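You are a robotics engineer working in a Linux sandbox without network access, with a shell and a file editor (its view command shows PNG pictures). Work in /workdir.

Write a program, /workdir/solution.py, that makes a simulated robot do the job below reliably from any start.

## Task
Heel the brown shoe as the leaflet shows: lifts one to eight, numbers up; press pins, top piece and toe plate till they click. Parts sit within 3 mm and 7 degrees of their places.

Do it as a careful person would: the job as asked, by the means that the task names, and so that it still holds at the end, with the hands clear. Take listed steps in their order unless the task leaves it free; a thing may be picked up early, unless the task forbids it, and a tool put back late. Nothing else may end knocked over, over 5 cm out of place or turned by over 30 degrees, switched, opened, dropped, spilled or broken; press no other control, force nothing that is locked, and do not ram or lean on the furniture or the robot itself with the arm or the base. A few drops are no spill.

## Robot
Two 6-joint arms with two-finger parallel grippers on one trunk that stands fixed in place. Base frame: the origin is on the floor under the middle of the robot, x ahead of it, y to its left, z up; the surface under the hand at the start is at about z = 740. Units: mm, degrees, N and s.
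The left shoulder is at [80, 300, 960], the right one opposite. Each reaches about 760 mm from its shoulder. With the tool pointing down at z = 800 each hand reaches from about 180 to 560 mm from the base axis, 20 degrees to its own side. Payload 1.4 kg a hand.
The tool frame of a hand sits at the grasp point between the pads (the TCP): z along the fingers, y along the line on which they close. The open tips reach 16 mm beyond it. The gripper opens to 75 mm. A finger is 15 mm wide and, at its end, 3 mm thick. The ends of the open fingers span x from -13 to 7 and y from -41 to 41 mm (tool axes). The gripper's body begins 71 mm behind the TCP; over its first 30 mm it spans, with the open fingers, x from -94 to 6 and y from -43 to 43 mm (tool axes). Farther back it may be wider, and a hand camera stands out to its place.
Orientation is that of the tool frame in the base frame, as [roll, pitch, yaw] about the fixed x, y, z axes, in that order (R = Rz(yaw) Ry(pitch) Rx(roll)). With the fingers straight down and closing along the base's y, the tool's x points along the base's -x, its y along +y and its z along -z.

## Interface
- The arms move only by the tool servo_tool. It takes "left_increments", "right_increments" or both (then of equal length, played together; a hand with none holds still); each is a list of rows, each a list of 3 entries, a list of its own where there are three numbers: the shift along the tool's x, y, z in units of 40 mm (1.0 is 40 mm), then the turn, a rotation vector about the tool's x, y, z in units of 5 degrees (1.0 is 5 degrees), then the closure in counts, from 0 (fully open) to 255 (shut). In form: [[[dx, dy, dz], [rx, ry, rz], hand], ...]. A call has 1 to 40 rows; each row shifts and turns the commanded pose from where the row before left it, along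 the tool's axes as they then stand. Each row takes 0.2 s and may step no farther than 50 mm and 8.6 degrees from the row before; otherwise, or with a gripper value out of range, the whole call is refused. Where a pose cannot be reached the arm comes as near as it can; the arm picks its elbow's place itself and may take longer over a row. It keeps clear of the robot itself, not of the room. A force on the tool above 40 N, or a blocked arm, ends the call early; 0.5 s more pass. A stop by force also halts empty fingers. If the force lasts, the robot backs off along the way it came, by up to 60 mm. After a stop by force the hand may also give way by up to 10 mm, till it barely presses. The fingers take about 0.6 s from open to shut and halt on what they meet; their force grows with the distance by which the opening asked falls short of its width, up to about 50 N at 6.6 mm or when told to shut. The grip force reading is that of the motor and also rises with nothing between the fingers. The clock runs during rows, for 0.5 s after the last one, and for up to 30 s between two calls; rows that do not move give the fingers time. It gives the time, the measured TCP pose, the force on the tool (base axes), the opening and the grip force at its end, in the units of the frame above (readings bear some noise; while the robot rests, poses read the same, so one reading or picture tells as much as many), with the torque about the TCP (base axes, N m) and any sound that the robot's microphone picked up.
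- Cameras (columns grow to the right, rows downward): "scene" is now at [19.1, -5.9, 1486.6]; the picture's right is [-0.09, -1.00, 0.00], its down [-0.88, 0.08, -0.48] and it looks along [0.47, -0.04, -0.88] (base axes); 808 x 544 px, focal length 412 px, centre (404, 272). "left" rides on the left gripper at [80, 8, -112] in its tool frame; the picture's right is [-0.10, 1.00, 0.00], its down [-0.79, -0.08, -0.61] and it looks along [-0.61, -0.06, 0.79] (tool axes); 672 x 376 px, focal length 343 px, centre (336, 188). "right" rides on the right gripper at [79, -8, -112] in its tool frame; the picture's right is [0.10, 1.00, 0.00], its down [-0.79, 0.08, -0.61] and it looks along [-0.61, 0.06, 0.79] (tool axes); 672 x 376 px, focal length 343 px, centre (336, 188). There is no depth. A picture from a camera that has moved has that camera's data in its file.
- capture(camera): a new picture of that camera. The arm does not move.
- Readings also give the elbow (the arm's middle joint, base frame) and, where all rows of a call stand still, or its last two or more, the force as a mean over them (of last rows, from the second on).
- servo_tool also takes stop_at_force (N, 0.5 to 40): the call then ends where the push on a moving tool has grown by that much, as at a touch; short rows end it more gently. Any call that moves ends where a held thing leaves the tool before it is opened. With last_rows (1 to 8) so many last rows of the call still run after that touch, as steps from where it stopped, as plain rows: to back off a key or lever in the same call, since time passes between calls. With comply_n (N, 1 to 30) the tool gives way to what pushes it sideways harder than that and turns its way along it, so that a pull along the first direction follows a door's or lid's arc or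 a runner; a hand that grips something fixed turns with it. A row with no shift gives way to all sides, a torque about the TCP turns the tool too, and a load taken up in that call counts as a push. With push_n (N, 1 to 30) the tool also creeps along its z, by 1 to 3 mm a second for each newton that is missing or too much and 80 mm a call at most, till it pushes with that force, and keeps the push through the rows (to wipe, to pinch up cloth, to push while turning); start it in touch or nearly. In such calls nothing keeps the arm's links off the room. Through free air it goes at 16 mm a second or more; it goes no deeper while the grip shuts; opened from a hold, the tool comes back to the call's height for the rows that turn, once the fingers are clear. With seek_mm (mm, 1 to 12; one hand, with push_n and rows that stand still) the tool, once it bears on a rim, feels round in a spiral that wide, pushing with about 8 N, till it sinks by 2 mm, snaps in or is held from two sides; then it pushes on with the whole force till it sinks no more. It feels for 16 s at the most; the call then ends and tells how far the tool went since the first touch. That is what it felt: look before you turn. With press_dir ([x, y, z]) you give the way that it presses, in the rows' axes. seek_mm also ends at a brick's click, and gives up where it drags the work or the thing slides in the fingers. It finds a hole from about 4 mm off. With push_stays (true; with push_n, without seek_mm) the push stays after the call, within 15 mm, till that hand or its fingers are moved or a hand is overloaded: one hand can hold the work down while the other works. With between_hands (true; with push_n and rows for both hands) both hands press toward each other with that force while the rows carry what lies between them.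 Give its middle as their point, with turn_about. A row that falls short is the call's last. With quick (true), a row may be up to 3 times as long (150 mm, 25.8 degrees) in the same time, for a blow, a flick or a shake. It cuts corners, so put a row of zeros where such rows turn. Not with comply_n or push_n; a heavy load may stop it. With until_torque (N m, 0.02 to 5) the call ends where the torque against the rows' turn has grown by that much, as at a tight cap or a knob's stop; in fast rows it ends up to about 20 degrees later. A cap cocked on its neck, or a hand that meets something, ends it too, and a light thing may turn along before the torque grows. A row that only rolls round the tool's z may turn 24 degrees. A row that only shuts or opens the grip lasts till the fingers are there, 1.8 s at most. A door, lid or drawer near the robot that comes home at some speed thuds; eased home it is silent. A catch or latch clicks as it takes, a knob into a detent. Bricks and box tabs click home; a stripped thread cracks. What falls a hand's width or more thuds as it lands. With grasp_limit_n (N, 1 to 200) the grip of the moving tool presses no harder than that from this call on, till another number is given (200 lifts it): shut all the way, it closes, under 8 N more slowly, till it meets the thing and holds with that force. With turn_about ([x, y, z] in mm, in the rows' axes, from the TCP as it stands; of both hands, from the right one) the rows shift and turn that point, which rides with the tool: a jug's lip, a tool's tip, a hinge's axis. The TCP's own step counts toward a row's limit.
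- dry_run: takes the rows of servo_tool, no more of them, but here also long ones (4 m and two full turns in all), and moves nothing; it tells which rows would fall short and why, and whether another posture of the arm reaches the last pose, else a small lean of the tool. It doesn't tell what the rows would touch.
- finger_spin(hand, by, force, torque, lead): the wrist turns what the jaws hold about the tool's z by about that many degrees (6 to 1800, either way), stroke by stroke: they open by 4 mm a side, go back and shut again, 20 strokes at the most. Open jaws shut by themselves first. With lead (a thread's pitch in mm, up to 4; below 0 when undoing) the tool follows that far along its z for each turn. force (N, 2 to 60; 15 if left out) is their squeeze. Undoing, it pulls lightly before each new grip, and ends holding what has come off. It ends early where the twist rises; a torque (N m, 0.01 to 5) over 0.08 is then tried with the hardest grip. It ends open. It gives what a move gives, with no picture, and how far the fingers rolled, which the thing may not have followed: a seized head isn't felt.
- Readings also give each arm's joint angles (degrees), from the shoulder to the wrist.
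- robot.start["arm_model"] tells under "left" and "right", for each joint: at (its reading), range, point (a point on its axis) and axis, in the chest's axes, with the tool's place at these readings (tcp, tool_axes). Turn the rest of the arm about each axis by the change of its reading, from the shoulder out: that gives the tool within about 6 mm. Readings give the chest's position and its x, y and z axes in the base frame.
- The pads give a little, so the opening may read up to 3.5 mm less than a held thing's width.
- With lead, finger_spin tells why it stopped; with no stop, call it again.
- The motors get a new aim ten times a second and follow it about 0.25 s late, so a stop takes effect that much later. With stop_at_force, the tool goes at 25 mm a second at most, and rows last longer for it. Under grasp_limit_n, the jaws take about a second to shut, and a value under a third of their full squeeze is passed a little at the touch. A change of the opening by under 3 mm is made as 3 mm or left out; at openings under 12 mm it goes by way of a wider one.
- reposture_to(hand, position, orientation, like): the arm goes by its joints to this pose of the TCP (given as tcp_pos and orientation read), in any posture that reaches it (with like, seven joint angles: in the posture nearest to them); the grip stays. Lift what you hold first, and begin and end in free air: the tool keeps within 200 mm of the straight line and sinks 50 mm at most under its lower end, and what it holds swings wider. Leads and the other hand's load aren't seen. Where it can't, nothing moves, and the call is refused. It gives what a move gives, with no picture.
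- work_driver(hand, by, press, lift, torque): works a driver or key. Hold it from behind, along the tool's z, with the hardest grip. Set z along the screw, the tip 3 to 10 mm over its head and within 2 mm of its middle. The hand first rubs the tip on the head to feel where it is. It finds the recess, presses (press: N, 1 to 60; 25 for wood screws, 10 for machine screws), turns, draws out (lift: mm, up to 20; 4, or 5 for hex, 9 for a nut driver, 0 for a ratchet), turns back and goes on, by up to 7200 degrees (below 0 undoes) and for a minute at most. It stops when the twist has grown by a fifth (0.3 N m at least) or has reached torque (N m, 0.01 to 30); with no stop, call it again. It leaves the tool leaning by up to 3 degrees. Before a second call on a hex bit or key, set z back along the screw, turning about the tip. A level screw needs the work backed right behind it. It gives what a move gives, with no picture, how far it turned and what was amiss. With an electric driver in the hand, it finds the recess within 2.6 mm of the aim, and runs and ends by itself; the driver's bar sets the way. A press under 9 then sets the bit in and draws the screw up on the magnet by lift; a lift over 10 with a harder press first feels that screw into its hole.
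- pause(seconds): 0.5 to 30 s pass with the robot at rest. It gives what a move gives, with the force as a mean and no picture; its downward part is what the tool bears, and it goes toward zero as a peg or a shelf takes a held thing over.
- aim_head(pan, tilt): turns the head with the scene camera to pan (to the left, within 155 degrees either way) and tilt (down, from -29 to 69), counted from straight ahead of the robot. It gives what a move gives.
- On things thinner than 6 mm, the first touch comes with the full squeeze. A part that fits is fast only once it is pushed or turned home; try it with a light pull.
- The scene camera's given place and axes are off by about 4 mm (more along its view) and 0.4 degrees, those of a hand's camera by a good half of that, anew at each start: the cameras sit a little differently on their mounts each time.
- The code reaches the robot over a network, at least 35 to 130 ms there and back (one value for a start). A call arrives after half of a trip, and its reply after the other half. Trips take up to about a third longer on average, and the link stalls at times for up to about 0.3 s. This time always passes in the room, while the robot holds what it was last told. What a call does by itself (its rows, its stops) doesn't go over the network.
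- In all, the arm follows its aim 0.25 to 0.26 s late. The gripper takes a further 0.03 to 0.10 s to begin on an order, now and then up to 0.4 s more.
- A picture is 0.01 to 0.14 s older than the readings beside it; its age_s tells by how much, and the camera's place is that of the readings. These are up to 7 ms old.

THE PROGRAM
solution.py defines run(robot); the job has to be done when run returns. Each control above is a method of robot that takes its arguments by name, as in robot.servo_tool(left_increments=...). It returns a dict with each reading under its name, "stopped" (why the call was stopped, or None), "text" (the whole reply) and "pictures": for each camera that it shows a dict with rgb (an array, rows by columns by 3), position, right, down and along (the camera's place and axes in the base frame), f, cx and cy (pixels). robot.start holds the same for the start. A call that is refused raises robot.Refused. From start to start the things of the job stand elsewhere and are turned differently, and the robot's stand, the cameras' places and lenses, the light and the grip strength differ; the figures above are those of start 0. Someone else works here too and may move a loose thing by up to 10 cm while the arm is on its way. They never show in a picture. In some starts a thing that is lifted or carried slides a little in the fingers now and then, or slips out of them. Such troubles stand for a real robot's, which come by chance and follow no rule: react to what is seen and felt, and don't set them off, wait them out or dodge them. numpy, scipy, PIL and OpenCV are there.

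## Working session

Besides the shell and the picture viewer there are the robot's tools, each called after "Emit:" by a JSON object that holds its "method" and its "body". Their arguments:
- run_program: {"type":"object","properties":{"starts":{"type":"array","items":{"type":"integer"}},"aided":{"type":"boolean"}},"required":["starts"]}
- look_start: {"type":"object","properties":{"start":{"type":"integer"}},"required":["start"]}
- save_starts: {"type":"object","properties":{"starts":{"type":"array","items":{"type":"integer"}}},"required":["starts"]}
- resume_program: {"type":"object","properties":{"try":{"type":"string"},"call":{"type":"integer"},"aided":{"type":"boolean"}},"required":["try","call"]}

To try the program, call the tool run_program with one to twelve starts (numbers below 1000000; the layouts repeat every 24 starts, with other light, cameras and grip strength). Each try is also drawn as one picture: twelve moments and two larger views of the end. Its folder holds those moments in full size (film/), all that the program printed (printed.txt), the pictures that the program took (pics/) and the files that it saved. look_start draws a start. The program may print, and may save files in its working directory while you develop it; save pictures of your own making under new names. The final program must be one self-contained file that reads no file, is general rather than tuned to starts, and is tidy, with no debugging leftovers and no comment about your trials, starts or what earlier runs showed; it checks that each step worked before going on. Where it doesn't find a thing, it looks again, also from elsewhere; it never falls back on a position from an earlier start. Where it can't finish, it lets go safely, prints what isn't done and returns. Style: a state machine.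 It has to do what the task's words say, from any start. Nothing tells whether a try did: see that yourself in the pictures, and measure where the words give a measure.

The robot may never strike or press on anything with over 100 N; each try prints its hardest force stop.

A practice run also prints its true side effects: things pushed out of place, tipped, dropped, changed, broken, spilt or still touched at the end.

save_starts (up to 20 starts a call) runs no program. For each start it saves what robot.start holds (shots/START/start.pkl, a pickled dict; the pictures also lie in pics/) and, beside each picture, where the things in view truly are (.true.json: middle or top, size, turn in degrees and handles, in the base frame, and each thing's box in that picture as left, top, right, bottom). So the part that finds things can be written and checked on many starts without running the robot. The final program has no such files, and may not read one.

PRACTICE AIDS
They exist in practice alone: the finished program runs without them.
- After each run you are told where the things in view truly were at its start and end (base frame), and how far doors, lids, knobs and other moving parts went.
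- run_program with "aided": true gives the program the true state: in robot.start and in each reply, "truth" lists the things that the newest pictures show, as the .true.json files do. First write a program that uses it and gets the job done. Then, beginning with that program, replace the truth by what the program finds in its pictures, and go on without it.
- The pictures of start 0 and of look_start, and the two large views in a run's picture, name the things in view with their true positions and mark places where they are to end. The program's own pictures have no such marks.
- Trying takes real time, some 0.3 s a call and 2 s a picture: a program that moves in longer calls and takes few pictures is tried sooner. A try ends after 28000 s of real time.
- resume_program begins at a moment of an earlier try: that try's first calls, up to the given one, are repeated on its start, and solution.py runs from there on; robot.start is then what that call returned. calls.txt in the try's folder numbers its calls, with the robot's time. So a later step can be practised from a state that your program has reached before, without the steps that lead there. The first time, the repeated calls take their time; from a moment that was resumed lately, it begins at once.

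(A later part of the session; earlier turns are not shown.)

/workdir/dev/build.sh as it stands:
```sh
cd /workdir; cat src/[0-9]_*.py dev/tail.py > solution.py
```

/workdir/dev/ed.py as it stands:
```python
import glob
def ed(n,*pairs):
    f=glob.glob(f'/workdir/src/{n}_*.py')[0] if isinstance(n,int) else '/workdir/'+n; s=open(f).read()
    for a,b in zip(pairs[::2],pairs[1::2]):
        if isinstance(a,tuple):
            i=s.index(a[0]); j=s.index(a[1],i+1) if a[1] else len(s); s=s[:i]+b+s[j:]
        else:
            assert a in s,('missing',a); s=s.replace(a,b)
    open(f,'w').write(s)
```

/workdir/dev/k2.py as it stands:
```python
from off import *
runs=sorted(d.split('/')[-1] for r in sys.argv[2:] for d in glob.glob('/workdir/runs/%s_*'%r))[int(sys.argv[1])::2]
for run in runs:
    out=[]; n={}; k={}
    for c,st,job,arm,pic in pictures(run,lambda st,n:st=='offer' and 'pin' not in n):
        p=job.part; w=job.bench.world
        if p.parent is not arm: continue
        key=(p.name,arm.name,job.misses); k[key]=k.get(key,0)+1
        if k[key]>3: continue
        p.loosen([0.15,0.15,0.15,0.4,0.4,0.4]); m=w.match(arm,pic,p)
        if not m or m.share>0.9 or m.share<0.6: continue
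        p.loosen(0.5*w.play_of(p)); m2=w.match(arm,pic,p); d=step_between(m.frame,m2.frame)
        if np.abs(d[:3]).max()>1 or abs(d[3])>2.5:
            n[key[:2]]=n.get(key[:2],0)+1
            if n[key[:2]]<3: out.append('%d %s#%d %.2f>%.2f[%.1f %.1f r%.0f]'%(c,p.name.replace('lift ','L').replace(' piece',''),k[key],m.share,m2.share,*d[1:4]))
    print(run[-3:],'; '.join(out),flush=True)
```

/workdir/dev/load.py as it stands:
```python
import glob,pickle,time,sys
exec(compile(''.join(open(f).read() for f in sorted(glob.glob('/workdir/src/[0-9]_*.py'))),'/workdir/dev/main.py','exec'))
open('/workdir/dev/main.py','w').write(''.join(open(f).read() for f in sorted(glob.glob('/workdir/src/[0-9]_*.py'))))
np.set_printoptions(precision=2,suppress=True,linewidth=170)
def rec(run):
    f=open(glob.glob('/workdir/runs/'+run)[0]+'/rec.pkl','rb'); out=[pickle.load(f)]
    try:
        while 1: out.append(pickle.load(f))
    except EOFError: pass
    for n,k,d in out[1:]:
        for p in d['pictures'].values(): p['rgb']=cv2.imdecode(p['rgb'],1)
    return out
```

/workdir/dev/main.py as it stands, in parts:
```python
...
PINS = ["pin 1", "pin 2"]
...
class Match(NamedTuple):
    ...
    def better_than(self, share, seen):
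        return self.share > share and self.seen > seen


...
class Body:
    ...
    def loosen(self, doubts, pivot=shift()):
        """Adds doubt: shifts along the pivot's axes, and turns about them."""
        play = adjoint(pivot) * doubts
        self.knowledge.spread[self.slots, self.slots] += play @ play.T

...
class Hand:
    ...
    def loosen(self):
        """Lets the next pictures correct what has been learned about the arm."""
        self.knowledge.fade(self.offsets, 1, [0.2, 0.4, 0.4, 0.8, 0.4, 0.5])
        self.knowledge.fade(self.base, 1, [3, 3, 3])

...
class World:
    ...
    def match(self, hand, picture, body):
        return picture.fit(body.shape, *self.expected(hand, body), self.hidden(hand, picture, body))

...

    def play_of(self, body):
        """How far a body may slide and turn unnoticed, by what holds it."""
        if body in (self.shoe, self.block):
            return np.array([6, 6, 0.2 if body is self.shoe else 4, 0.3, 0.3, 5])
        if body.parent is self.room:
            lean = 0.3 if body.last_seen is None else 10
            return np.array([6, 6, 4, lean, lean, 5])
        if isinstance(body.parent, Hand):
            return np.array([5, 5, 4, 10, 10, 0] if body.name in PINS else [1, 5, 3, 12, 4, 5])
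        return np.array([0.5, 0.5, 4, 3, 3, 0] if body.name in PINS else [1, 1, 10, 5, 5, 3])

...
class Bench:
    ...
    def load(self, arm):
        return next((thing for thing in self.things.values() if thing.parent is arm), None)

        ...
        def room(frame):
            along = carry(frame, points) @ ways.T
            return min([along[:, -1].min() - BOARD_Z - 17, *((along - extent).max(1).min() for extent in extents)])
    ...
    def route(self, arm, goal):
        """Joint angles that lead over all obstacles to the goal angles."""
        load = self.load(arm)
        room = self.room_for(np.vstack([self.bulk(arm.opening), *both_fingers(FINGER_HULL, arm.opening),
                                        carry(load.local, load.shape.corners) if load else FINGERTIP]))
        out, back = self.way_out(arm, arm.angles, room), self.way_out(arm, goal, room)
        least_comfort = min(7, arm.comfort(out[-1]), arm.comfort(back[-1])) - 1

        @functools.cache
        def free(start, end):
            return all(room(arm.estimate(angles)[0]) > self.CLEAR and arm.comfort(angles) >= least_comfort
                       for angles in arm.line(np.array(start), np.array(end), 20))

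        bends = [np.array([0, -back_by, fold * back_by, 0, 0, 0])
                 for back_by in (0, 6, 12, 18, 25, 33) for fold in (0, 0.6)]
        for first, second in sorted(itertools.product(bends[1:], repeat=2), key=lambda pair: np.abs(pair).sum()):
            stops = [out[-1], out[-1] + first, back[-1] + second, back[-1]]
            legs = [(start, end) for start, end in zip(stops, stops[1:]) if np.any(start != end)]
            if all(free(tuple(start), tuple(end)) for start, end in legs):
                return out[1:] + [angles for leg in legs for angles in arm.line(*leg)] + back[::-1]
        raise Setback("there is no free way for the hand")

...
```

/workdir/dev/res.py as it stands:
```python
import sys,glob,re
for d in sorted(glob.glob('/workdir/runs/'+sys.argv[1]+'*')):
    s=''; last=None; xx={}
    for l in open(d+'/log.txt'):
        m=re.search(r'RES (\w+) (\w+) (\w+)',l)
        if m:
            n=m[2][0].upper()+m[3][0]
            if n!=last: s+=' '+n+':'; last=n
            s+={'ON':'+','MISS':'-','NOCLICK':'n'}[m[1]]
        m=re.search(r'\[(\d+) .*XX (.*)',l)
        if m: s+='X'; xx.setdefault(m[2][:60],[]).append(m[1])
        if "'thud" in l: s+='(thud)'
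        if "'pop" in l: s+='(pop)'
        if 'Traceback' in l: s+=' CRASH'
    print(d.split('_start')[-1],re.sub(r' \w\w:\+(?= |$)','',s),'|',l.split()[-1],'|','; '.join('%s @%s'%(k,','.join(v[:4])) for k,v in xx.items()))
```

```bash
cd /workdir/dev; (timeout 550 python k2.py 0 035 > /tmp/k0.txt 2>&1 &) ; timeout 550 python k2.py 1 035 > /tmp/k1.txt 2>&1; sleep 5; cat /tmp/k0.txt /tmp/k1.txt | cut -c1-420; cat tail.py | head -80
```

```text
120 313 top#1 0.84>0.97[-2.4 -1.3 r-1]
127 360 top#2 0.78>0.95[2.8 1.7 r1]; 362 top#3 0.83>0.94[2.5 1.6 r1]
133 103 L2#1 0.87>0.63[1.8 0.7 r7]; 170 L5#1 0.63>0.91[3.7 0.7 r-3]; 174 L5#2 0.67>0.94[4.0 0.8 r-3]; 406 top#2 0.79>0.98[2.0 1.5 r1]; 409 top#3 0.86>0.97[1.4 1.0 r1]
136 356 top#1 0.79>0.97[-3.7 -2.4 r-1]
140 420 top#2 0.75>0.94[2.9 1.7 r1]; 424 top#3 0.76>0.92[2.4 1.4 r1]
142 287 top#2 0.76>0.87[2.9 2.3 r2]; 290 top#3 0.76>0.86[2.7 2.2 r2]
125 
129 337 top#1 0.76>0.94[-1.0 -0.9 r-1]; 340 top#2 0.79>0.95[2.4 2.3 r2]
135 365 top#2 0.78>0.95[3.0 2.0 r2]; 369 top#3 0.78>0.95[2.5 1.8 r1]
137 365 top#1 0.84>0.98[-3.0 -1.6 r-1]
141 308 top#1 0.86>0.98[-1.5 -1.1 r-1]; 312 top#2 0.75>1.00[2.1 1.4 r1]
145 223 L5#2 0.64>0.90[1.2 -0.1 r1]; 225 L5#3 0.64>0.96[3.8 -0.1 r-1]; 387 top#1 0.83>0.92[-1.7 -1.9 r-2]; 389 top#2 0.81>0.95[0.9 1.2 r1]


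# ======== development harness
import pickle as _pk, time as _tm, traceback as _tb, os as _os
np.set_printoptions(precision=2, suppress=True, linewidth=200)
class _Log:
    f=None; calls=0; pics=0; truth={}; clock=0; replies=[]; t0=_tm.time()
def say(*a): print('[%d %.0f]'%(_Log.calls,_Log.clock),*a,file=_Log.f,flush=True)
class _Robot:
    def __init__(s,r): s.r=r; s.start=r.start; s.Refused=r.Refused
    def __getattr__(s,name):
        def call(**kw):
            _Log.calls+=1
            d=getattr(s.r,name)(**kw); _Log.clock=d.get('clock',_Log.clock)
            if d.get('truth'): _Log.truth={t['name']:t for t in d['truth']}; _Log.pins=[t for t in d['truth'] if 'pin' in t['name']]
            e=dict(d); e['pictures']={k:{**v,'rgb':cv2.imencode('.png',np.asarray(v['rgb']))[1]} for k,v in d.get('pictures',{}).items()}
            _pk.dump((name,kw,e),_Log.rec); _Log.rec.flush()
            odd={k:v for k,v in d.items() if not k.startswith(('left_','right_','chest','clock','text','pictures','truth','head','taken','stops so','stopped in')) and 'joints allow' not in k and v is not None}
            if odd: say('!!',name,odd)
            return d
        return call
def _overlay(world,hand,picture,tag=''):
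    im=cv2.resize(np.clip(picture.colours[...,::-1],0,255).astype(np.uint8),None,fx=2,fy=2,interpolation=cv2.INTER_CUBIC)
    for t in world.known():
        for u in picture.outline(t.shape,inverse(hand.camera.frame)@t.frame,world.hidden(hand,picture,t))[0]:
            cv2.circle(im,tuple(int(round(x*2+.5)) for x in u),0,(0,255,0),-1)
    cv2.putText(im,'%d %s'%(_Log.calls,tag),(5,570),0,.8,(0,255,255),2); cv2.imwrite('o%03d.jpg'%_Log.calls,im,[1,92])
def _wrap(cls,name,after):
    old=getattr(cls,name)
    def new(s,*a,**k):
        r=old(s,*a,**k); after(s,r,*a,**k); return r
    setattr(cls,name,new)
_notes=[]
_wrap(Hand,'read',lambda s,r,reply:setattr(s,'force',np.array(reply.get(s.name+'_mean force',reply[s.name+'_force']),float)))
Arm.astray=False
def _m(s,m,hand,picture,body):
    if m and body is not hand: _notes.append((body,m.share,m.seen,step_between(inverse(hand.camera.frame)@body.frame,m.frame)))
_wrap(World,'match',_m)
def _ta(s,r,hand,picture,*a,**k):
    say('look',hand.name[0],' '.join('%s%s:%.2f/%.2f%s'%('' if b in r else '~',b.name.replace('lift ','L'),a,c,d.round(1) if b is getattr(_Log,'part',None) or b is s.shoe else '') for b,a,c,d in _notes)); _notes.clear()
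    _overlay(s,hand,picture)
    if _Log.truth:
        def err(t):
            w=_true(t)
            if w is None or not t.parent: return None
            c=carry(t.frame,t.shape.middle-(UP*0 if t.name in PINS else UP*t.shape.thickness/2))
            return c-w['centre']
        top=[t for t in s.known() if t.parent is s.shoe or t is getattr(_Log,'part',None)]
        say('  est-true',' '.join('%s%s'%(t.name,err(t).round(1)) for t in top if err(t) is not None),'true',[(_true(t)['centre'],_true(t)['yaw'],_true(t)['tilt']) for t in top if t is getattr(_Log,'part',None) and _true(t)])
def _true(t):
    if t.name in LIFTS: return _Log.truth.get('number %s heel lift'%'one two three four five six seven eight'.split()[LIFTS.index(t.name)])
    if t.name in PINS:
        c=[w for w in _Log.pins if t.parent and np.linalg.norm(carry(t.frame,t.shape.middle)-w['centre'])<9]; return c[0] if c else None
    return _Log.truth.get({'top piece':'rubber top piece'}.get(t.name,t.name))
_wrap(World,'track_all',_ta)
_wrap(World,'discover',lambda s,r,*a,**k:_notes.clear())
_wrap(World,'verify',lambda s,r,h,p,t,*a:t.parent and say('found',t.name,t.frame[:3,3],'%.1f lean %.0f'%(heading(t.frame[:3,0]),lean_of(t.frame)),'DOWN'*t.face_down))
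_wrap(Arm,'settle',lambda s,r,goal,shaken=range(6),**k:say('  settle',list(shaken),s.angles.round(),'dq',s.angles-goal,'dp',s.chain.forward(s.angles)[0][:3,3]-s.chain.forward(goal)[0][:3,3]))
_run=run
import io as _io
def _dump(job,tag):
    class P(_pk.Pickler):
        def persistent_id(s,o):
            if isinstance(o,_Robot): return 'robot'
            if isinstance(o,Missing): return ('missing',o.thing.name)
            if isinstance(o,type) and globals().get(o.__name__) is o: return o.__name__
    b=_io.BytesIO(); P(b).dump(job); _pk.dump((_Log.calls,tag,b.getvalue()),_Log.states); _Log.states.flush()
class _Seat(Seat):
    def __new__(c,*a): return Seat(*a[:3])
def _load(data,robot):
    class U(_pk.Unpickler):
        def persistent_load(s,i): return robot if i=='robot' else i if isinstance(i,tuple) else _Seat if i=='Seat' else globals()[i]
    job=U(_io.BytesIO(data)).load()
    if isinstance(job.setback,tuple): job.setback=Missing(job.bench.things[job.setback[1]])
    for n,t in job.bench.things.items():
        if n in PINS: SHAPES[n].sunk=t.shape.sunk
        t.shape=SHAPES[n]
    _Log.job=job
    if hasattr(job,'presses'): job.touch_ups=job.presses
    if job.plan and job.plan.seat.entry and job.part.name not in PINS: job.plan=job.plan._replace(seat=SEATS[job.part.name])
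```

```bash
cd /workdir; cat > /tmp/e.py <<'EOF'
import sys; sys.path.insert(0,'dev')
from ed import ed
ed(4,'''    def play_of(self, body):''','''    def doubt_grip(self, hand, picture, load):
        """A held part may have crept a little; farther, if it fits the picture clearly better there."""
        load.loosen([0.15, 0.15, 0.15, 0.4, 0.4, 0.4])
        near, before = self.match(hand, picture, load), self.room.spread.copy()
        if near and near.share < 0.84 and load.name not in PINS:
            load.loosen(0.5 * self.play_of(load))
            far = self.match(hand, picture, load)
            if not (far and far.better_than(max(near.share + 0.1, 0.85), near.seen - 0.1)):
                self.room.spread = before

    def play_of(self, body):''')
ed(6,'''        load = self.load(arm)
        if load:
            load.loosen([0.15, 0.15, 0.15, 0.4, 0.4, 0.4])
        picture = self.picture(arm)
''','''        picture, load = self.picture(arm), self.load(arm)
        if load:
            self.world.doubt_grip(arm, picture, load)
''')
EOF
python /tmp/e.py; sh dev/build.sh; cd dev; timeout 300 python mock.py 1 | tail -5; cd ..; python dev/res.py 035 | cut -c1-250
```

```text
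mock 1 done 12 calls 238 pics 110 sim 452 real 46
120  Tp:++ | 1451 | 
125  P2:+X Tp:++ | 1666 | offer lift 1 the lift 1 is not where it was expected @101
127  Tp:+n++ | 1650 | 
129  Tp:+n++ | 1689 | 
133  L5:----X----X+ Tp:++ | 1682 | offer lift 5 the lift 5 does not go on @226,276
135  L3:-+ Tp:+n++ | 1786 | 
136  Tp:++ | 1608 | 
137  Tp:++ | 1601 | 
140  L1:----X+ Tp:-++ | 1857 | offer lift 1 the lift 1 does not go on @152
141  Tp:++ | 1491 | 
142  L8:-+ Tp:+n+n++ | 1541 | 
145  L5:---+ Tp:++ | 1658 | 
```

Emit:
{"method": "run_program", "body": {"starts": [146,147,148,149,150,151,152,154,155,156,158,163]}}

```text
start 146: the program ran to its end; ended at 739 s after 451 calls; force stops 0; side effects: none; picture: runs/036_start146/film.png
truly, at the start (base frame, mm): number one heel lift middle [590.0, 405.0, 760.0], turned -90.0 degrees; number two heel lift middle [475.0, -181.0, 760.0], turned -90.0 degrees; number three heel lift middle [475.0, 297.0, 760.0], turned -90.0 degrees; number four heel lift middle [590.0, -289.0, 760.0], turned -90.0 degrees; number five heel lift middle [590.0, 295.0, 760.0], turned -90.0 degrees; number six heel lift middle [475.0, 398.0, 760.0], turned -90.0 degrees; number seven heel lift middle [475.0, -293.0, 760.0], turned -90.0 degrees; number eight heel lift middle [590.0, -189.0, 760.0], turned -90.0 degrees; rubber top piece middle [395.0, 130.0, 762.0], turned -90.0 degrees; toe plate middle [394.0, -97.0, 757.0], turned -90.0 degrees; heel building board middle [505.0, 55.0, 752.0], turned -90.0 degrees; brown lasted shoe middle [550.0, 25.0, 828.0], turned -90.0 degrees; blue sock middle [756.0, -369.0, 743.0], its own corners (two of the hem, then the upper outer ends) [[697.0, -511.0, 745.0],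 [827.0, -379.0, 744.0], [772.0, -205.0, 745.0], [714.0, -227.0, 748.0]], the middle of its top edge [743.0, -389.0, 743.0], 100% lying open; box lid middle [310.0, -648.0, 668.0], turned -90.0 degrees; right-foot sandal sole middle [605.0, 260.0, 524.0], turned 90.0 degrees
truly, at the end (base frame, mm): number one heel lift middle [550.0, 127.0, 874.0], turned -90.0 degrees; number two heel lift middle [550.0, 126.0, 879.0], turned -90.0 degrees; number three heel lift middle [550.0, 125.0, 883.0], turned -90.0 degrees; number four heel lift middle [551.0, 124.0, 887.0], turned -90.0 degrees; number five heel lift middle [550.0, 122.0, 892.0], turned -89.0 degrees; number six heel lift middle [551.0, 121.0, 896.0], turned -90.0 degrees; number seven heel lift middle [551.0, 120.0, 901.0], turned -90.0 degrees; number eight heel lift middle [550.0, 119.0, 905.0], turned -91.0 degrees; rubber top piece middle [550.0, 118.0, 913.0], turned -91.0 degrees; toe plate middle [553.0, -101.0, 908.0], turned -90.0 degrees; brown lasted shoe middle [550.0, 25.0, 828.0], turned -90.0 degrees; yellow right-foot shoe last middle [140.0, -648.0, 1074.0], turned 99.0 degrees; heel building board middle [505.0, 55.0, 752.0], turned -90.0 degrees

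start 147: the program ran to its end; ended at 740 s after 455 calls; force stops 0; side effects: none; picture: runs/036_start147/film.png
truly, at the start (base frame, mm): number one heel lift middle [590.0, 355.0, 760.0], turned -90.0 degrees; number two heel lift middle [475.0, -231.0, 760.0], turned -90.0 degrees; number three heel lift middle [475.0, 247.0, 760.0], turned -90.0 degrees; number four heel lift middle [590.0, -339.0, 760.0], turned -90.0 degrees; number five heel lift middle [590.0, 245.0, 760.0], turned -90.0 degrees; number six heel lift middle [475.0, 348.0, 760.0], turned -90.0 degrees; number seven heel lift middle [475.0, -343.0, 760.0], turned -90.0 degrees; number eight heel lift middle [590.0, -239.0, 760.0], turned -90.0 degrees; heel pin middle [395.0, -60.0, 775.0], turned -90.0 degrees; rubber top piece middle [395.0, 80.0, 762.0], turned -90.0 degrees; toe plate middle [394.0, -147.0, 757.0], turned -90.0 degrees; brown lasted shoe middle [550.0, -25.0, 828.0], turned -90.0 degrees; heel building board middle [505.0, 5.0, 752.0], turned -90.0 degrees; blue sock middle [756.0, -419.0, 743.0], its own corners (two of the hem, then the upper outer ends) [[697.0, -561.0, 745.0], [827.0, -429.0, 744.0], [772.0, -255.0, 745.0], [714.0, -277.0, 748.0]], the middle of its top edge [743.0, -439.0, 743.0], 100% lying open; right-foot cork footbed middle [605.0, 342.0, 514.0], turned 90.0 degrees
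truly, at the end (base frame, mm): number one heel lift middle [550.0, 78.0, 874.0], turned -90.0 degrees; number two heel lift middle [550.0, 76.0, 879.0], turned -90.0 degrees; number three heel lift middle [550.0, 76.0, 883.0], turned -90.0 degrees; number four heel lift middle [550.0, 74.0, 887.0], turned -90.0 degrees; number five heel lift middle [550.0, 73.0, 892.0], turned -89.0 degrees; number six heel lift middle [551.0, 72.0, 896.0], turned -89.0 degrees; number seven heel lift middle [550.0, 70.0, 901.0], turned -90.0 degrees; number eight heel lift middle [550.0, 69.0, 905.0], turned -90.0 degrees; rubber top piece middle [550.0, 68.0, 913.0], turned -90.0 degrees; toe plate middle [553.0, -151.0, 908.0], turned -90.0 degrees; brown lasted shoe middle [550.0, -25.0, 828.0], turned -90.0 degrees; heel building board middle [505.0, 5.0, 752.0], turned -90.0 degrees

start 148: the program ran to its end; ended at 583 s after 373 calls; force stops 0; side effects: none; picture: runs/036_start148/film.png
truly, at the start (base frame, mm): number one heel lift middle [590.0, 305.0, 760.0], turned -90.0 degrees; number two heel lift middle [475.0, -281.0, 760.0], turned -90.0 degrees; number three heel lift middle [475.0, 197.0, 760.0], turned -90.0 degrees; number four heel lift middle [590.0, -389.0, 760.0], turned -90.0 degrees; number five heel lift middle [590.0, 195.0, 760.0], turned -90.0 degrees; number six heel lift middle [475.0, 298.0, 760.0], turned -90.0 degrees; number seven heel lift middle [475.0, -393.0, 760.0], turned -90.0 degrees; number eight heel lift middle [590.0, -289.0, 760.0], turned -90.0 degrees; heel pin middle [395.0, -65.0, 775.0], turned -90.0 degrees; heel pin middle [395.0, -110.0, 775.0], turned -90.0 degrees; rubber top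 piece middle [395.0, 30.0, 762.0], turned -90.0 degrees; toe plate middle [394.0, -197.0, 757.0], turned -90.0 degrees; brown lasted shoe middle [550.0, -75.0, 828.0], turned -90.0 degrees; heel building board middle [505.0, -45.0, 752.0], turned -90.0 degrees; blue sock middle [756.0, -469.0, 743.0], its own corners (two of the hem, then the upper outer ends) [[697.0, -611.0, 745.0], [827.0, -479.0, 744.0], [772.0, -305.0, 745.0], [714.0, -327.0, 748.0]], the middle of its top edge [743.0, -489.0, 743.0], 100% lying open; right-foot cork footbed middle [605.0, 292.0, 514.0], turned 90.0 degrees
truly, at the end (base frame, mm): number one heel lift middle [551.0, 28.0, 874.0], turned -91.0 degrees; number two heel lift middle [551.0, 27.0, 879.0], turned -91.0 degrees; number three heel lift middle [551.0, 25.0, 883.0], turned -89.0 degrees; number four heel lift middle [551.0, 23.0, 887.0], turned -89.0 degrees; number five heel lift middle [551.0, 22.0, 892.0], turned -90.0 degrees; number six heel lift middle [551.0, 21.0, 896.0], turned -90.0 degrees; number seven heel lift middle [551.0, 19.0, 901.0], turned -90.0 degrees; number eight heel lift middle [551.0, 19.0, 905.0], turned -90.0 degrees; rubber top piece middle [550.0, 18.0, 913.0], turned -90.0 degrees; toe plate middle [553.0, -201.0, 908.0], turned -90.0 degrees; brown lasted shoe middle [550.0, -75.0, 828.0], turned -90.0 degrees; heel building board middle [505.0, -45.0, 752.0], turned -90.0 degrees; yellow right-foot shoe last middle [140.0, -748.0, 1074.0], turned 99.0 degrees

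start 149: the program ran to its end; ended at 710 s after 420 calls; force stops 0; side effects: none; picture: runs/036_start149/film.png
truly, at the start (base frame, mm): number one heel lift middle [590.0, 355.0, 760.0], turned -90.0 degrees; number two heel lift middle [475.0, -231.0, 760.0], turned -90.0 degrees; number three heel lift middle [475.0, 247.0, 760.0], turned -90.0 degrees; number four heel lift middle [590.0, -339.0, 760.0], turned -90.0 degrees; number five heel lift middle [590.0, 245.0, 760.0], turned -90.0 degrees; number six heel lift middle [475.0, 348.0, 760.0], turned -90.0 degrees; number seven heel lift middle [475.0, -343.0, 760.0], turned -90.0 degrees; number eight heel lift middle [590.0, -239.0, 760.0], turned -90.0 degrees; heel pin middle [395.0, -60.0, 775.0], turned -90.0 degrees; rubber top piece middle [395.0, 80.0, 762.0], turned -90.0 degrees; toe plate middle [394.0, -147.0, 757.0], turned -90.0 degrees; brown lasted shoe middle [550.0, -25.0, 828.0], turned -90.0 degrees; heel building board middle [505.0, 5.0, 752.0], turned -90.0 degrees; blue sock middle [756.0, -419.0, 743.0], its own corners (two of the hem, then the upper outer ends) [[697.0, -561.0, 745.0], [827.0, -429.0, 744.0], [772.0, -255.0, 745.0], [714.0, -277.0, 748.0]], the middle of its top edge [743.0, -439.0, 743.0], 100% lying open
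truly, at the end (base frame, mm): number one heel lift middle [550.0, 78.0, 874.0], turned -90.0 degrees; number two heel lift middle [550.0, 77.0, 879.0], turned -90.0 degrees; number three heel lift middle [550.0, 76.0, 883.0], turned -90.0 degrees; number four heel lift middle [550.0, 75.0, 887.0], turned -90.0 degrees; number five heel lift middle [550.0, 73.0, 892.0], turned -90.0 degrees; number six heel lift middle [550.0, 72.0, 896.0], turned -90.0 degrees; number seven heel lift middle [550.0, 71.0, 901.0], turned -90.0 degrees; number eight heel lift middle [550.0, 70.0, 905.0], turned -90.0 degrees; rubber top piece middle [550.0, 68.0, 913.0], turned -91.0 degrees; toe plate middle [553.0, -151.0, 908.0], turned -90.0 degrees; brown lasted shoe middle [550.0, -25.0, 828.0], turned -90.0 degrees; heel building board middle [505.0, 5.0, 752.0], turned -90.0 degrees

start 150: the program ran to its end; ended at 670 s after 434 calls; force stops 0; side effects: none; picture: runs/036_start150/film.png
truly, at the start (base frame, mm): number one heel lift middle [540.0, 405.0, 760.0], turned -90.0 degrees; number two heel lift middle [425.0, -181.0, 760.0], turned -90.0 degrees; number three heel lift middle [425.0, 297.0, 760.0], turned -90.0 degrees; number four heel lift middle [540.0, -289.0, 760.0], turned -90.0 degrees; number five heel lift middle [540.0, 295.0, 760.0], turned -90.0 degrees; number six heel lift middle [425.0, 398.0, 760.0], turned -90.0 degrees; number seven heel lift middle [425.0, -293.0, 760.0], turned -90.0 degrees; number eight heel lift middle [540.0, -189.0, 760.0], turned -90.0 degrees; rubber top piece middle [345.0, 130.0, 762.0], turned -90.0 degrees; toe plate middle [344.0, -97.0, 757.0], turned -90.0 degrees; green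 box left lid wing middle [482.0, 308.0, 621.0], turned to 0.0 degrees (shut 90.0, open 0.0); heel building board middle [455.0, 55.0, 752.0], turned -90.0 degrees; brown lasted shoe middle [500.0, 25.0, 828.0], turned -90.0 degrees; green box lid middle [600.0, 305.0, 621.0], turned to 0.0 degrees (shut 90.0, open 0.0); blue sock middle [706.0, -369.0, 743.0], its own corners (two of the hem, then the upper outer ends) [[647.0, -511.0, 745.0], [777.0, -379.0, 744.0], [722.0, -205.0, 745.0], [664.0, -227.0, 748.0]], the middle of its top edge [693.0, -389.0, 743.0], 100% lying open; left-foot cork footbed middle [555.0, -282.0, 514.0], turned 90.0 degrees
truly, at the end (base frame, mm): number one heel lift middle [500.0, 128.0, 874.0], turned -90.0 degrees; number two heel lift middle [500.0, 127.0, 879.0], turned -90.0 degrees; number three heel lift middle [500.0, 125.0, 883.0], turned -90.0 degrees; number four heel lift middle [500.0, 124.0, 887.0], turned -90.0 degrees; number five heel lift middle [501.0, 123.0, 892.0], turned -90.0 degrees; number six heel lift middle [500.0, 121.0, 896.0], turned -90.0 degrees; number seven heel lift middle [501.0, 120.0, 901.0], turned -90.0 degrees; number eight heel lift middle [501.0, 118.0, 905.0], turned -90.0 degrees; rubber top piece middle [500.0, 118.0, 913.0], turned -90.0 degrees; toe plate middle [503.0, -101.0, 908.0], turned -90.0 degrees; brown lasted shoe middle [500.0, 25.0, 828.0], turned -90.0 degrees; green box left lid wing middle [482.0, 308.0, 621.0], turned to 0.0 degrees (shut 90.0, open 0.0); heel building board middle [455.0, 55.0, 752.0], turned -90.0 degrees; yellow right-foot shoe last middle [90.0, -648.0, 1074.0], turned 99.0 degrees
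truly, parts that move: green box left lid wing turns from 90 (shut) to 0 (open) degrees: 0 at the start, 0 to 0 on the way, 0 at the end; green box lid turns from 90 (shut) to 0 (open) degrees: 0 at the start, 0 to 0 on the way, 0 at the end

start 151: the program ran to its end; ended at 654 s after 410 calls; force stops 0; side effects: none; picture: runs/036_start151/film.png
truly, at the start (base frame, mm): number one heel lift middle [590.0, 355.0, 760.0], turned -90.0 degrees; number two heel lift middle [475.0, -231.0, 760.0], turned -90.0 degrees; number three heel lift middle [475.0, 247.0, 760.0], turned -90.0 degrees; number four heel lift middle [590.0, -339.0, 760.0], turned -90.0 degrees; number five heel lift middle [590.0, 245.0, 760.0], turned -90.0 degrees; number six heel lift middle [475.0, 348.0, 760.0], turned -90.0 degrees; number seven heel lift middle [475.0, -343.0, 760.0], turned -90.0 degrees; number eight heel lift middle [590.0, -239.0, 760.0], turned -90.0 degrees; heel pin middle [395.0, -60.0, 775.0], turned -90.0 degrees; rubber top piece middle [395.0, 80.0, 762.0], turned -90.0 degrees; toe plate middle [394.0, -147.0, 757.0], turned -90.0 degrees; brown lasted shoe middle [550.0, -25.0, 828.0], turned -90.0 degrees; heel building board middle [505.0, 5.0, 752.0], turned -90.0 degrees; blue sock middle [756.0, -419.0, 743.0], its own corners (two of the hem, then the upper outer ends) [[697.0, -561.0, 745.0], [827.0, -429.0, 744.0], [772.0, -255.0, 745.0], [714.0, -277.0, 748.0]], the middle of its top edge [743.0, -439.0, 743.0], 100% lying open; right-foot cork footbed middle [605.0, 342.0, 514.0], turned 90.0 degrees; right-foot sandal sole middle [605.0, 210.0, 524.0], turned 90.0 degrees
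truly, at the end (base frame, mm): number one heel lift middle [551.0, 78.0, 874.0], turned -90.0 degrees; number two heel lift middle [551.0, 77.0, 879.0], turned -90.0 degrees; number three heel lift middle [551.0, 75.0, 883.0], turned -90.0 degrees; number four heel lift middle [551.0, 75.0, 887.0], turned -90.0 degrees; number five heel lift middle [551.0, 73.0, 892.0], turned -90.0 degrees; number six heel lift middle [551.0, 72.0, 896.0], turned -91.0 degrees; number seven heel lift middle [551.0, 71.0, 901.0], turned -91.0 degrees; number eight heel lift middle [551.0, 70.0, 905.0], turned -91.0 degrees; rubber top piece middle [550.0, 68.0, 913.0], turned -91.0 degrees; toe plate middle [553.0, -151.0, 908.0], turned -90.0 degrees; yellow right-foot shoe last middle [140.0, -698.0, 1074.0], turned 99.0 degrees; brown lasted shoe middle [550.0, -25.0, 828.0], turned -90.0 degrees; heel building board middle [505.0, 5.0, 752.0], turned -90.0 degrees

start 152: the program ran to its end; ended at 626 s after 406 calls; force stops 0; side effects: none; picture: runs/036_start152/film.png
truly, at the start (base frame, mm): number one heel lift middle [490.0, 405.0, 760.0], turned -90.0 degrees; number two heel lift middle [375.0, -181.0, 760.0], turned -90.0 degrees; number three heel lift middle [375.0, 297.0, 760.0], turned -90.0 degrees; number four heel lift middle [490.0, -289.0, 760.0], turned -90.0 degrees; number five heel lift middle [490.0, 295.0, 760.0], turned -90.0 degrees; number six heel lift middle [375.0, 398.0, 760.0], turned -90.0 degrees; number seven heel lift middle [375.0, -293.0, 760.0], turned -90.0 degrees; number eight heel lift middle [490.0, -189.0, 760.0], turned -90.0 degrees; brown lasted shoe middle [450.0, 25.0, 828.0], turned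 -90.0 degrees; heel building board middle [405.0, 55.0, 752.0], turned -90.0 degrees; blue sock middle [656.0, -369.0, 743.0], its own corners (two of the hem, then the upper outer ends) [[597.0, -511.0, 745.0], [727.0, -379.0, 744.0], [672.0, -205.0, 745.0], [614.0, -227.0, 748.0]], the middle of its top edge [643.0, -389.0, 743.0], 100% lying open; yellow duster middle [733.0, 409.0, 756.0], its own corners [[834.0, 457.0, 741.0], [808.0, 344.0, 741.0], [743.0, 309.0, 771.0], [621.0, 414.0, 741.0]], 36% lying open; blue sock middle [761.0, -369.0, 743.0], its own corners (two of the hem, then the upper outer ends) [[702.0, -512.0, 744.0], [832.0, -379.0, 744.0], [777.0, -205.0, 745.0], [719.0, -227.0, 748.0]], the middle of its top edge [748.0, -389.0, 743.0], 100% lying open; heel leaflet middle [720.0, 34.0, 873.0], turned -92.0 degrees; red flannel middle [669.0, 606.0, 758.0], its own corners [[613.0, 658.0, 741.0], [644.0, 551.0, 741.0], [775.0, 531.0, 741.0], [724.0, 717.0, 741.0]], 35% lying open
truly, at the end (base frame, mm): number one heel lift middle [450.0, 128.0, 874.0], turned -91.0 degrees; number two heel lift middle [450.0, 127.0, 879.0], turned -90.0 degrees; number three heel lift middle [450.0, 125.0, 883.0], turned -90.0 degrees; number four heel lift middle [450.0, 124.0, 887.0], turned -90.0 degrees; number five heel lift middle [450.0, 123.0, 892.0], turned -90.0 degrees; number six heel lift middle [451.0, 121.0, 896.0], turned -90.0 degrees; number seven heel lift middle [451.0, 121.0, 901.0], turned -90.0 degrees; number eight heel lift middle [450.0, 120.0, 905.0], turned -90.0 degrees; rubber top piece middle [450.0, 118.0, 913.0], turned -91.0 degrees; toe plate middle [453.0, -101.0, 908.0], turned -90.0 degrees; brown lasted shoe middle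 [450.0, 25.0, 828.0], turned -90.0 degrees; heel building board middle [405.0, 55.0, 752.0], turned -90.0 degrees

start 154: the program ran to its end; ended at 612 s after 389 calls; force stops 0; side effects: none; picture: runs/036_start154/film.png
truly, at the start (base frame, mm): number one heel lift middle [540.0, 255.0, 760.0], turned -90.0 degrees; number two heel lift middle [425.0, -331.0, 760.0], turned -90.0 degrees; number three heel lift middle [425.0, 147.0, 760.0], turned -90.0 degrees; number four heel lift middle [540.0, -439.0, 760.0], turned -90.0 degrees; number five heel lift middle [540.0, 145.0, 760.0], turned -90.0 degrees; number six heel lift middle [425.0, 248.0, 760.0], turned -90.0 degrees; number seven heel lift middle [425.0, -443.0, 760.0], turned -90.0 degrees; number eight heel lift middle [540.0, -339.0, 760.0], turned -90.0 degrees; heel pin middle [345.0, -115.0, 775.0], turned -90.0 degrees; heel pin middle [345.0, -160.0, 775.0], turned -90.0 degrees; rubber top piece middle [345.0, -20.0, 762.0], turned -90.0 degrees; toe plate middle [344.0, -247.0, 757.0], turned -90.0 degrees; brown lasted shoe middle [500.0, -125.0, 828.0], turned -90.0 degrees; heel building board middle [455.0, -95.0, 752.0], turned -90.0 degrees; red flannel middle [719.0, 456.0, 758.0], its own corners [[663.0, 508.0, 741.0], [694.0, 401.0, 741.0], [825.0, 381.0, 741.0], [774.0, 567.0, 741.0]], 35% lying open; blue sock middle [706.0, -519.0, 743.0], its own corners (two of the hem, then the upper outer ends) [[647.0, -661.0, 745.0], [777.0, -529.0, 744.0], [722.0, -355.0, 745.0], [664.0, -377.0, 748.0]], the middle of its top edge [693.0, -539.0, 743.0], 100% lying open
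truly, at the end (base frame, mm): number one heel lift middle [500.0, -22.0, 874.0], turned -90.0 degrees; number two heel lift middle [500.0, -23.0, 879.0], turned -90.0 degrees; number three heel lift middle [501.0, -24.0, 883.0], turned -91.0 degrees; number four heel lift middle [501.0, -26.0, 887.0], turned -92.0 degrees; number five heel lift middle [500.0, -27.0, 892.0], turned -90.0 degrees; number six heel lift middle [500.0, -28.0, 896.0], turned -90.0 degrees; number seven heel lift middle [501.0, -29.0, 901.0], turned -90.0 degrees; number eight heel lift middle [501.0, -30.0, 905.0], turned -90.0 degrees; heel pin middle [500.0, -23.0, 887.0], turned -91.0 degrees; heel pin middle [500.0, -45.0, 887.0], turned -82.0 degrees; rubber top piece middle [500.0, -32.0, 913.0], turned -90.0 degrees; toe plate middle [503.0, -251.0, 908.0], turned -90.0 degrees; brown lasted shoe middle [500.0, -125.0, 828.0], turned -90.0 degrees; heel building board middle [455.0, -95.0, 752.0], turned -90.0 degrees

start 155: the program ran to its end; ended at 675 s after 426 calls; force stops 0; side effects: none; picture: runs/036_start155/film.png
truly, at the start (base frame, mm): number one heel lift middle [540.0, 455.0, 760.0], turned -90.0 degrees; number two heel lift middle [425.0, -131.0, 760.0], turned -90.0 degrees; number three heel lift middle [425.0, 347.0, 760.0], turned -90.0 degrees; number four heel lift middle [540.0, -239.0, 760.0], turned -90.0 degrees; number five heel lift middle [540.0, 345.0, 760.0], turned -90.0 degrees; number six heel lift middle [425.0, 448.0, 760.0], turned -90.0 degrees; number seven heel lift middle [425.0, -243.0, 760.0], turned -90.0 degrees; number eight heel lift middle [540.0, -139.0, 760.0], turned -90.0 degrees;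 rubber top piece middle [345.0, 180.0, 762.0], turned -90.0 degrees; brown lasted shoe middle [500.0, 75.0, 828.0], turned -90.0 degrees; heel building board middle [455.0, 105.0, 752.0], turned -90.0 degrees; green box left lid wing middle [482.0, 358.0, 621.0], turned to 0.0 degrees (shut 90.0, open 0.0); green box lid middle [600.0, 355.0, 621.0], turned to 0.0 degrees (shut 90.0, open 0.0); blue sock middle [706.0, -319.0, 743.0], its own corners (two of the hem, then the upper outer ends) [[647.0, -461.0, 745.0], [777.0, -329.0, 744.0], [722.0, -155.0, 745.0], [664.0, -177.0, 748.0]], the middle of its top edge [693.0, -339.0, 743.0], 100% lying open; right-foot sandal sole middle [555.0, 310.0, 524.0], turned 90.0 degrees; left-foot cork footbed middle [555.0, -232.0, 514.0], turned 90.0 degrees
truly, at the end (base frame, mm): number one heel lift middle [500.0, 177.0, 874.0], turned -91.0 degrees; number two heel lift middle [500.0, 176.0, 879.0], turned -91.0 degrees; number three heel lift middle [500.0, 175.0, 883.0], turned -90.0 degrees; number four heel lift middle [500.0, 173.0, 887.0], turned -90.0 degrees; number five heel lift middle [500.0, 172.0, 892.0], turned -89.0 degrees; number six heel lift middle [499.0, 171.0, 896.0], turned -89.0 degrees; number seven heel lift middle [500.0, 169.0, 901.0], turned -90.0 degrees; number eight heel lift middle [500.0, 168.0, 905.0], turned -90.0 degrees; rubber top piece middle [500.0, 168.0, 913.0], turned -90.0 degrees; toe plate middle [502.0, -52.0, 922.0], turned -52.0 degrees; brown lasted shoe middle [500.0, 75.0, 828.0], turned -90.0 degrees; heel building board middle [455.0, 105.0, 752.0], turned -90.0 degrees; green box left lid wing middle [482.0, 358.0, 621.0], turned to 0.0 degrees (shut 90.0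, open 0.0); yellow right-foot shoe last middle [90.0, -598.0, 1074.0], turned 99.0 degrees
truly, parts that move: green box left lid wing turns from 90 (shut) to 0 (open) degrees: 0 at the start, 0 to 0 on the way, 0 at the end; green box lid turns from 90 (shut) to 0 (open) degrees: 0 at the start, 0 to 0 on the way, 0 at the end
Stopped: the toe plate is nowhere to be seen. Not done: toe plate.

start 156: the program ran to its end; ended at 595 s after 380 calls; force stops 0; side effects: none; picture: runs/036_start156/film.png
truly, at the start (base frame, mm): number one heel lift middle [540.0, 355.0, 760.0], turned -90.0 degrees; number two heel lift middle [425.0, -231.0, 760.0], turned -90.0 degrees; number three heel lift middle [425.0, 247.0, 760.0], turned -90.0 degrees; number four heel lift middle [540.0, -339.0, 760.0], turned -90.0 degrees; number five heel lift middle [540.0, 245.0, 760.0], turned -90.0 degrees; number six heel lift middle [425.0, 348.0, 760.0], turned -90.0 degrees; number seven heel lift middle [425.0, -343.0, 760.0], turned -90.0 degrees; number eight heel lift middle [540.0, -239.0, 760.0], turned -90.0 degrees; rubber top piece middle [345.0, 80.0, 762.0], turned -90.0 degrees; toe plate middle [344.0, -147.0, 757.0], turned -90.0 degrees; brown lasted shoe middle [500.0, -25.0, 828.0], turned -90.0 degrees; heel building board middle [455.0, 5.0, 752.0], turned -90.0 degrees; blue sock middle [706.0, -419.0, 743.0], its own corners (two of the hem, then the upper outer ends) [[647.0, -561.0, 745.0], [777.0, -429.0, 744.0], [722.0, -255.0, 745.0], [664.0, -277.0, 748.0]], the middle of its top edge [693.0, -439.0, 743.0], 100% lying open; yellow duster middle [783.0, 359.0, 756.0], its own corners [[884.0, 407.0, 741.0],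 [858.0, 294.0, 741.0], [793.0, 259.0, 771.0], [671.0, 364.0, 741.0]], 36% lying open; red flannel middle [719.0, 556.0, 758.0], its own corners [[663.0, 608.0, 741.0], [694.0, 501.0, 741.0], [825.0, 481.0, 741.0], [774.0, 667.0, 741.0]], 35% lying open
truly, at the end (base frame, mm): number one heel lift middle [500.0, 78.0, 874.0], turned -90.0 degrees; number two heel lift middle [500.0, 76.0, 879.0], turned -90.0 degrees; number three heel lift middle [500.0, 75.0, 883.0], turned -90.0 degrees; number four heel lift middle [500.0, 73.0, 887.0], turned -90.0 degrees; number five heel lift middle [500.0, 72.0, 892.0], turned -90.0 degrees; number six heel lift middle [500.0, 72.0, 896.0], turned -90.0 degrees; number seven heel lift middle [500.0, 70.0, 901.0], turned -90.0 degrees; number eight heel lift middle [500.0, 69.0, 905.0], turned -90.0 degrees; rubber top piece middle [500.0, 68.0, 913.0], turned -90.0 degrees; toe plate middle [503.0, -151.0, 908.0], turned -90.0 degrees; brown lasted shoe middle [500.0, -25.0, 828.0], turned -90.0 degrees; heel building board middle [455.0, 5.0, 752.0], turned -90.0 degrees

start 158: the program ran to its end; ended at 550 s after 354 calls; force stops 0; side effects: none; picture: runs/036_start158/film.png
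truly, at the start (base frame, mm): number one heel lift middle [540.0, 305.0, 760.0], turned -90.0 degrees; number two heel lift middle [425.0, -281.0, 760.0], turned -90.0 degrees; number three heel lift middle [425.0, 197.0, 760.0], turned -90.0 degrees; number four heel lift middle [540.0, -389.0, 760.0], turned -90.0 degrees; number five heel lift middle [540.0, 195.0, 760.0], turned -90.0 degrees; number six heel lift middle [425.0, 298.0, 760.0], turned -90.0 degrees; number seven heel lift middle [425.0, -393.0, 760.0], turned -90.0 degrees; number eight heel lift middle [540.0, -289.0, 760.0], turned -90.0 degrees; heel pin middle [345.0, -110.0, 775.0], turned -90.0 degrees; rubber top piece middle [345.0, 30.0, 762.0], turned -90.0 degrees; toe plate middle [344.0, -197.0, 757.0], turned -90.0 degrees; brown lasted shoe middle [500.0, -75.0, 828.0], turned -90.0 degrees; heel building board middle [455.0, -45.0, 752.0], turned -90.0 degrees; blue sock middle [706.0, -469.0, 743.0], its own corners (two of the hem, then the upper outer ends) [[647.0, -611.0, 745.0], [777.0, -479.0, 744.0], [722.0, -305.0, 745.0], [664.0, -327.0, 748.0]], the middle of its top edge [693.0, -489.0, 743.0], 100% lying open; right-foot cork footbed middle [555.0, 292.0, 514.0], turned 90.0 degrees; red flannel middle [719.0, 506.0, 758.0], its own corners [[663.0, 558.0, 741.0], [694.0, 451.0, 741.0], [825.0, 431.0, 741.0], [774.0, 617.0, 741.0]], 35% lying open
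truly, at the end (base frame, mm): number one heel lift middle [500.0, 28.0, 874.0], turned -90.0 degrees; number two heel lift middle [500.0, 27.0, 879.0], turned -90.0 degrees; number three heel lift middle [501.0, 26.0, 883.0], turned -91.0 degrees; number four heel lift middle [501.0, 25.0, 887.0], turned -91.0 degrees; number five heel lift middle [501.0, 23.0, 892.0], turned -90.0 degrees; number six heel lift middle [501.0, 22.0, 896.0], turned -90.0 degrees; number seven heel lift middle [501.0, 20.0, 901.0], turned -90.0 degrees; number eight heel lift middle [501.0, 20.0, 905.0], turned -90.0 degrees; rubber top piece middle [500.0, 18.0, 913.0], turned -91.0 degrees; toe plate middle [503.0, -201.0, 908.0], turned -90.0 degrees; brown lasted shoe middle [500.0, -75.0, 828.0], turned -90.0 degrees; heel building board middle [455.0, -45.0, 752.0], turned -90.0 degrees

start 163: the program ran to its end; ended at 567 s after 349 calls; force stops 0; side effects: none; picture: runs/036_start163/film.png
truly, at the start (base frame, mm): number one heel lift middle [590.0, 255.0, 760.0], turned -90.0 degrees; number two heel lift middle [475.0, -331.0, 760.0], turned -90.0 degrees; number three heel lift middle [475.0, 147.0, 760.0], turned -90.0 degrees; number four heel lift middle [590.0, -439.0, 760.0], turned -90.0 degrees; number five heel lift middle [590.0, 145.0, 760.0], turned -90.0 degrees; number six heel lift middle [475.0, 248.0, 760.0], turned -90.0 degrees; number seven heel lift middle [475.0, -443.0, 760.0], turned -90.0 degrees; number eight heel lift middle [590.0, -339.0, 760.0], turned -90.0 degrees; heel pin middle [395.0, -115.0, 775.0], turned -90.0 degrees; heel pin middle [395.0, -160.0, 775.0], turned -90.0 degrees; rubber top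 piece middle [395.0, -20.0, 762.0], turned -90.0 degrees; toe plate middle [394.0, -247.0, 757.0], turned -90.0 degrees; brown lasted shoe middle [550.0, -125.0, 828.0], turned -90.0 degrees; heel building board middle [505.0, -95.0, 752.0], turned -90.0 degrees; green box left lid wing middle [532.0, 158.0, 621.0], turned to 0.0 degrees (shut 90.0, open 0.0); left-foot sandal sole middle [605.0, -300.0, 524.0], turned 90.0 degrees
truly, at the end (base frame, mm): number one heel lift middle [551.0, -22.0, 874.0], turned -91.0 degrees; number two heel lift middle [551.0, -23.0, 879.0], turned -90.0 degrees; number three heel lift middle [551.0, -24.0, 883.0], turned -91.0 degrees; number four heel lift middle [551.0, -26.0, 887.0], turned -91.0 degrees; number five heel lift middle [551.0, -27.0, 892.0], turned -91.0 degrees; number six heel lift middle [551.0, -28.0, 896.0], turned -91.0 degrees; number seven heel lift middle [551.0, -29.0, 901.0], turned -91.0 degrees; number eight heel lift middle [550.0, -31.0, 905.0], turned -91.0 degrees; heel pin middle [550.0, -45.0, 887.0], turned -85.0 degrees; heel pin middle [550.0, -23.0, 887.0], turned -82.0 degrees; rubber top piece middle [550.0, -32.0, 913.0], turned -92.0 degrees; brown lasted shoe middle [550.0, -125.0, 828.0], turned -90.0 degrees; heel building board middle [505.0, -95.0, 752.0], turned -90.0 degrees; green box left lid wing middle [532.0, 158.0, 621.0], turned to 0.0 degrees (shut 90.0, open 0.0)
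truly, parts that move: green box left lid wing turns from 90 (shut) to 0 (open) degrees: 0 at the start, 0 to 0 on the way, 0 at the end
```

```bash
cd /workdir; python dev/res.py 036 | cut -c1-300; cat dev/lg.sh; grep -n "toe plate" runs/036_start155/log.txt | grep -v "look" | cut -c1-200 | head -30
```

```text
146  Tp:+--+ | 1701 | 
147  L7:--+ Tp:++ | 1639 | 
148  L3:-+ Tp:++ | 1408 | 
149  Tp:++ | 1588 | 
150  Tp:--++ | 1551 | 
151  Tp:++ | 1501 | 
152  Tp:++ | 1504 | 
154  L5:--+ Tp:++ | 1543 | 
155  Tp:+XXX | 1531 | offer toe plate the toe plate has slipped out of the fingers @374; reach toe plate the toe plate is out of reach @380; locate toe plate the toe plate is nowhere to be seen @423
156  Tp:++ | 1387 | 
158  Tp:++ | 1299 | 
163  Tp:++ | 1459 | 
# lg.sh run from to [width] [exclude]
awk -v a=$2 -v b=$3 '{n=substr($1,2)+0; if(n>=a&&n<=b)print}' /workdir/runs/$1/log.txt | grep -vE "${5:-zzz}" | grep -v "{'stops so far': [0-9]*}" | sed -e 's/  */ /g; s/\[ /[/g; s/ \]/]/g' | cut -c1-${4:-170}
20:[14 24] found toe plate [343.25 -38.42 764.62] 92.3 lean 0 
443:[365 564] == REACH toe plate 
444:[365 564] plan toe plate right tilt 25 yaw 2 z 762.4 to shoe [ 44.  31. 116.  15. 105.  38.] [ 30.  45.  55.  59. 101.  27.]
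453:[373 582] == OFFER toe plate 
455:[374 587] XX offer toe plate the toe plate has slipped out of the fingers
456:[374 587] == RECOVER toe plate the toe plate has slipped out of the fingers
459:[380 592] found toe plate [589.3  169.34 906.83] 122.3 lean 33 
460:[380 592] == REACH toe plate 
461:[380 592] XX reach toe plate the toe plate is out of reach
462:[380 592] == RECOVER toe plate the toe plate is out of reach
483:[423 668] XX locate toe plate the toe plate is nowhere to be seen
484:[423 668] == RECOVER toe plate the toe plate is nowhere to be seen
486:[425 673] == LEAVE toe plate 
```

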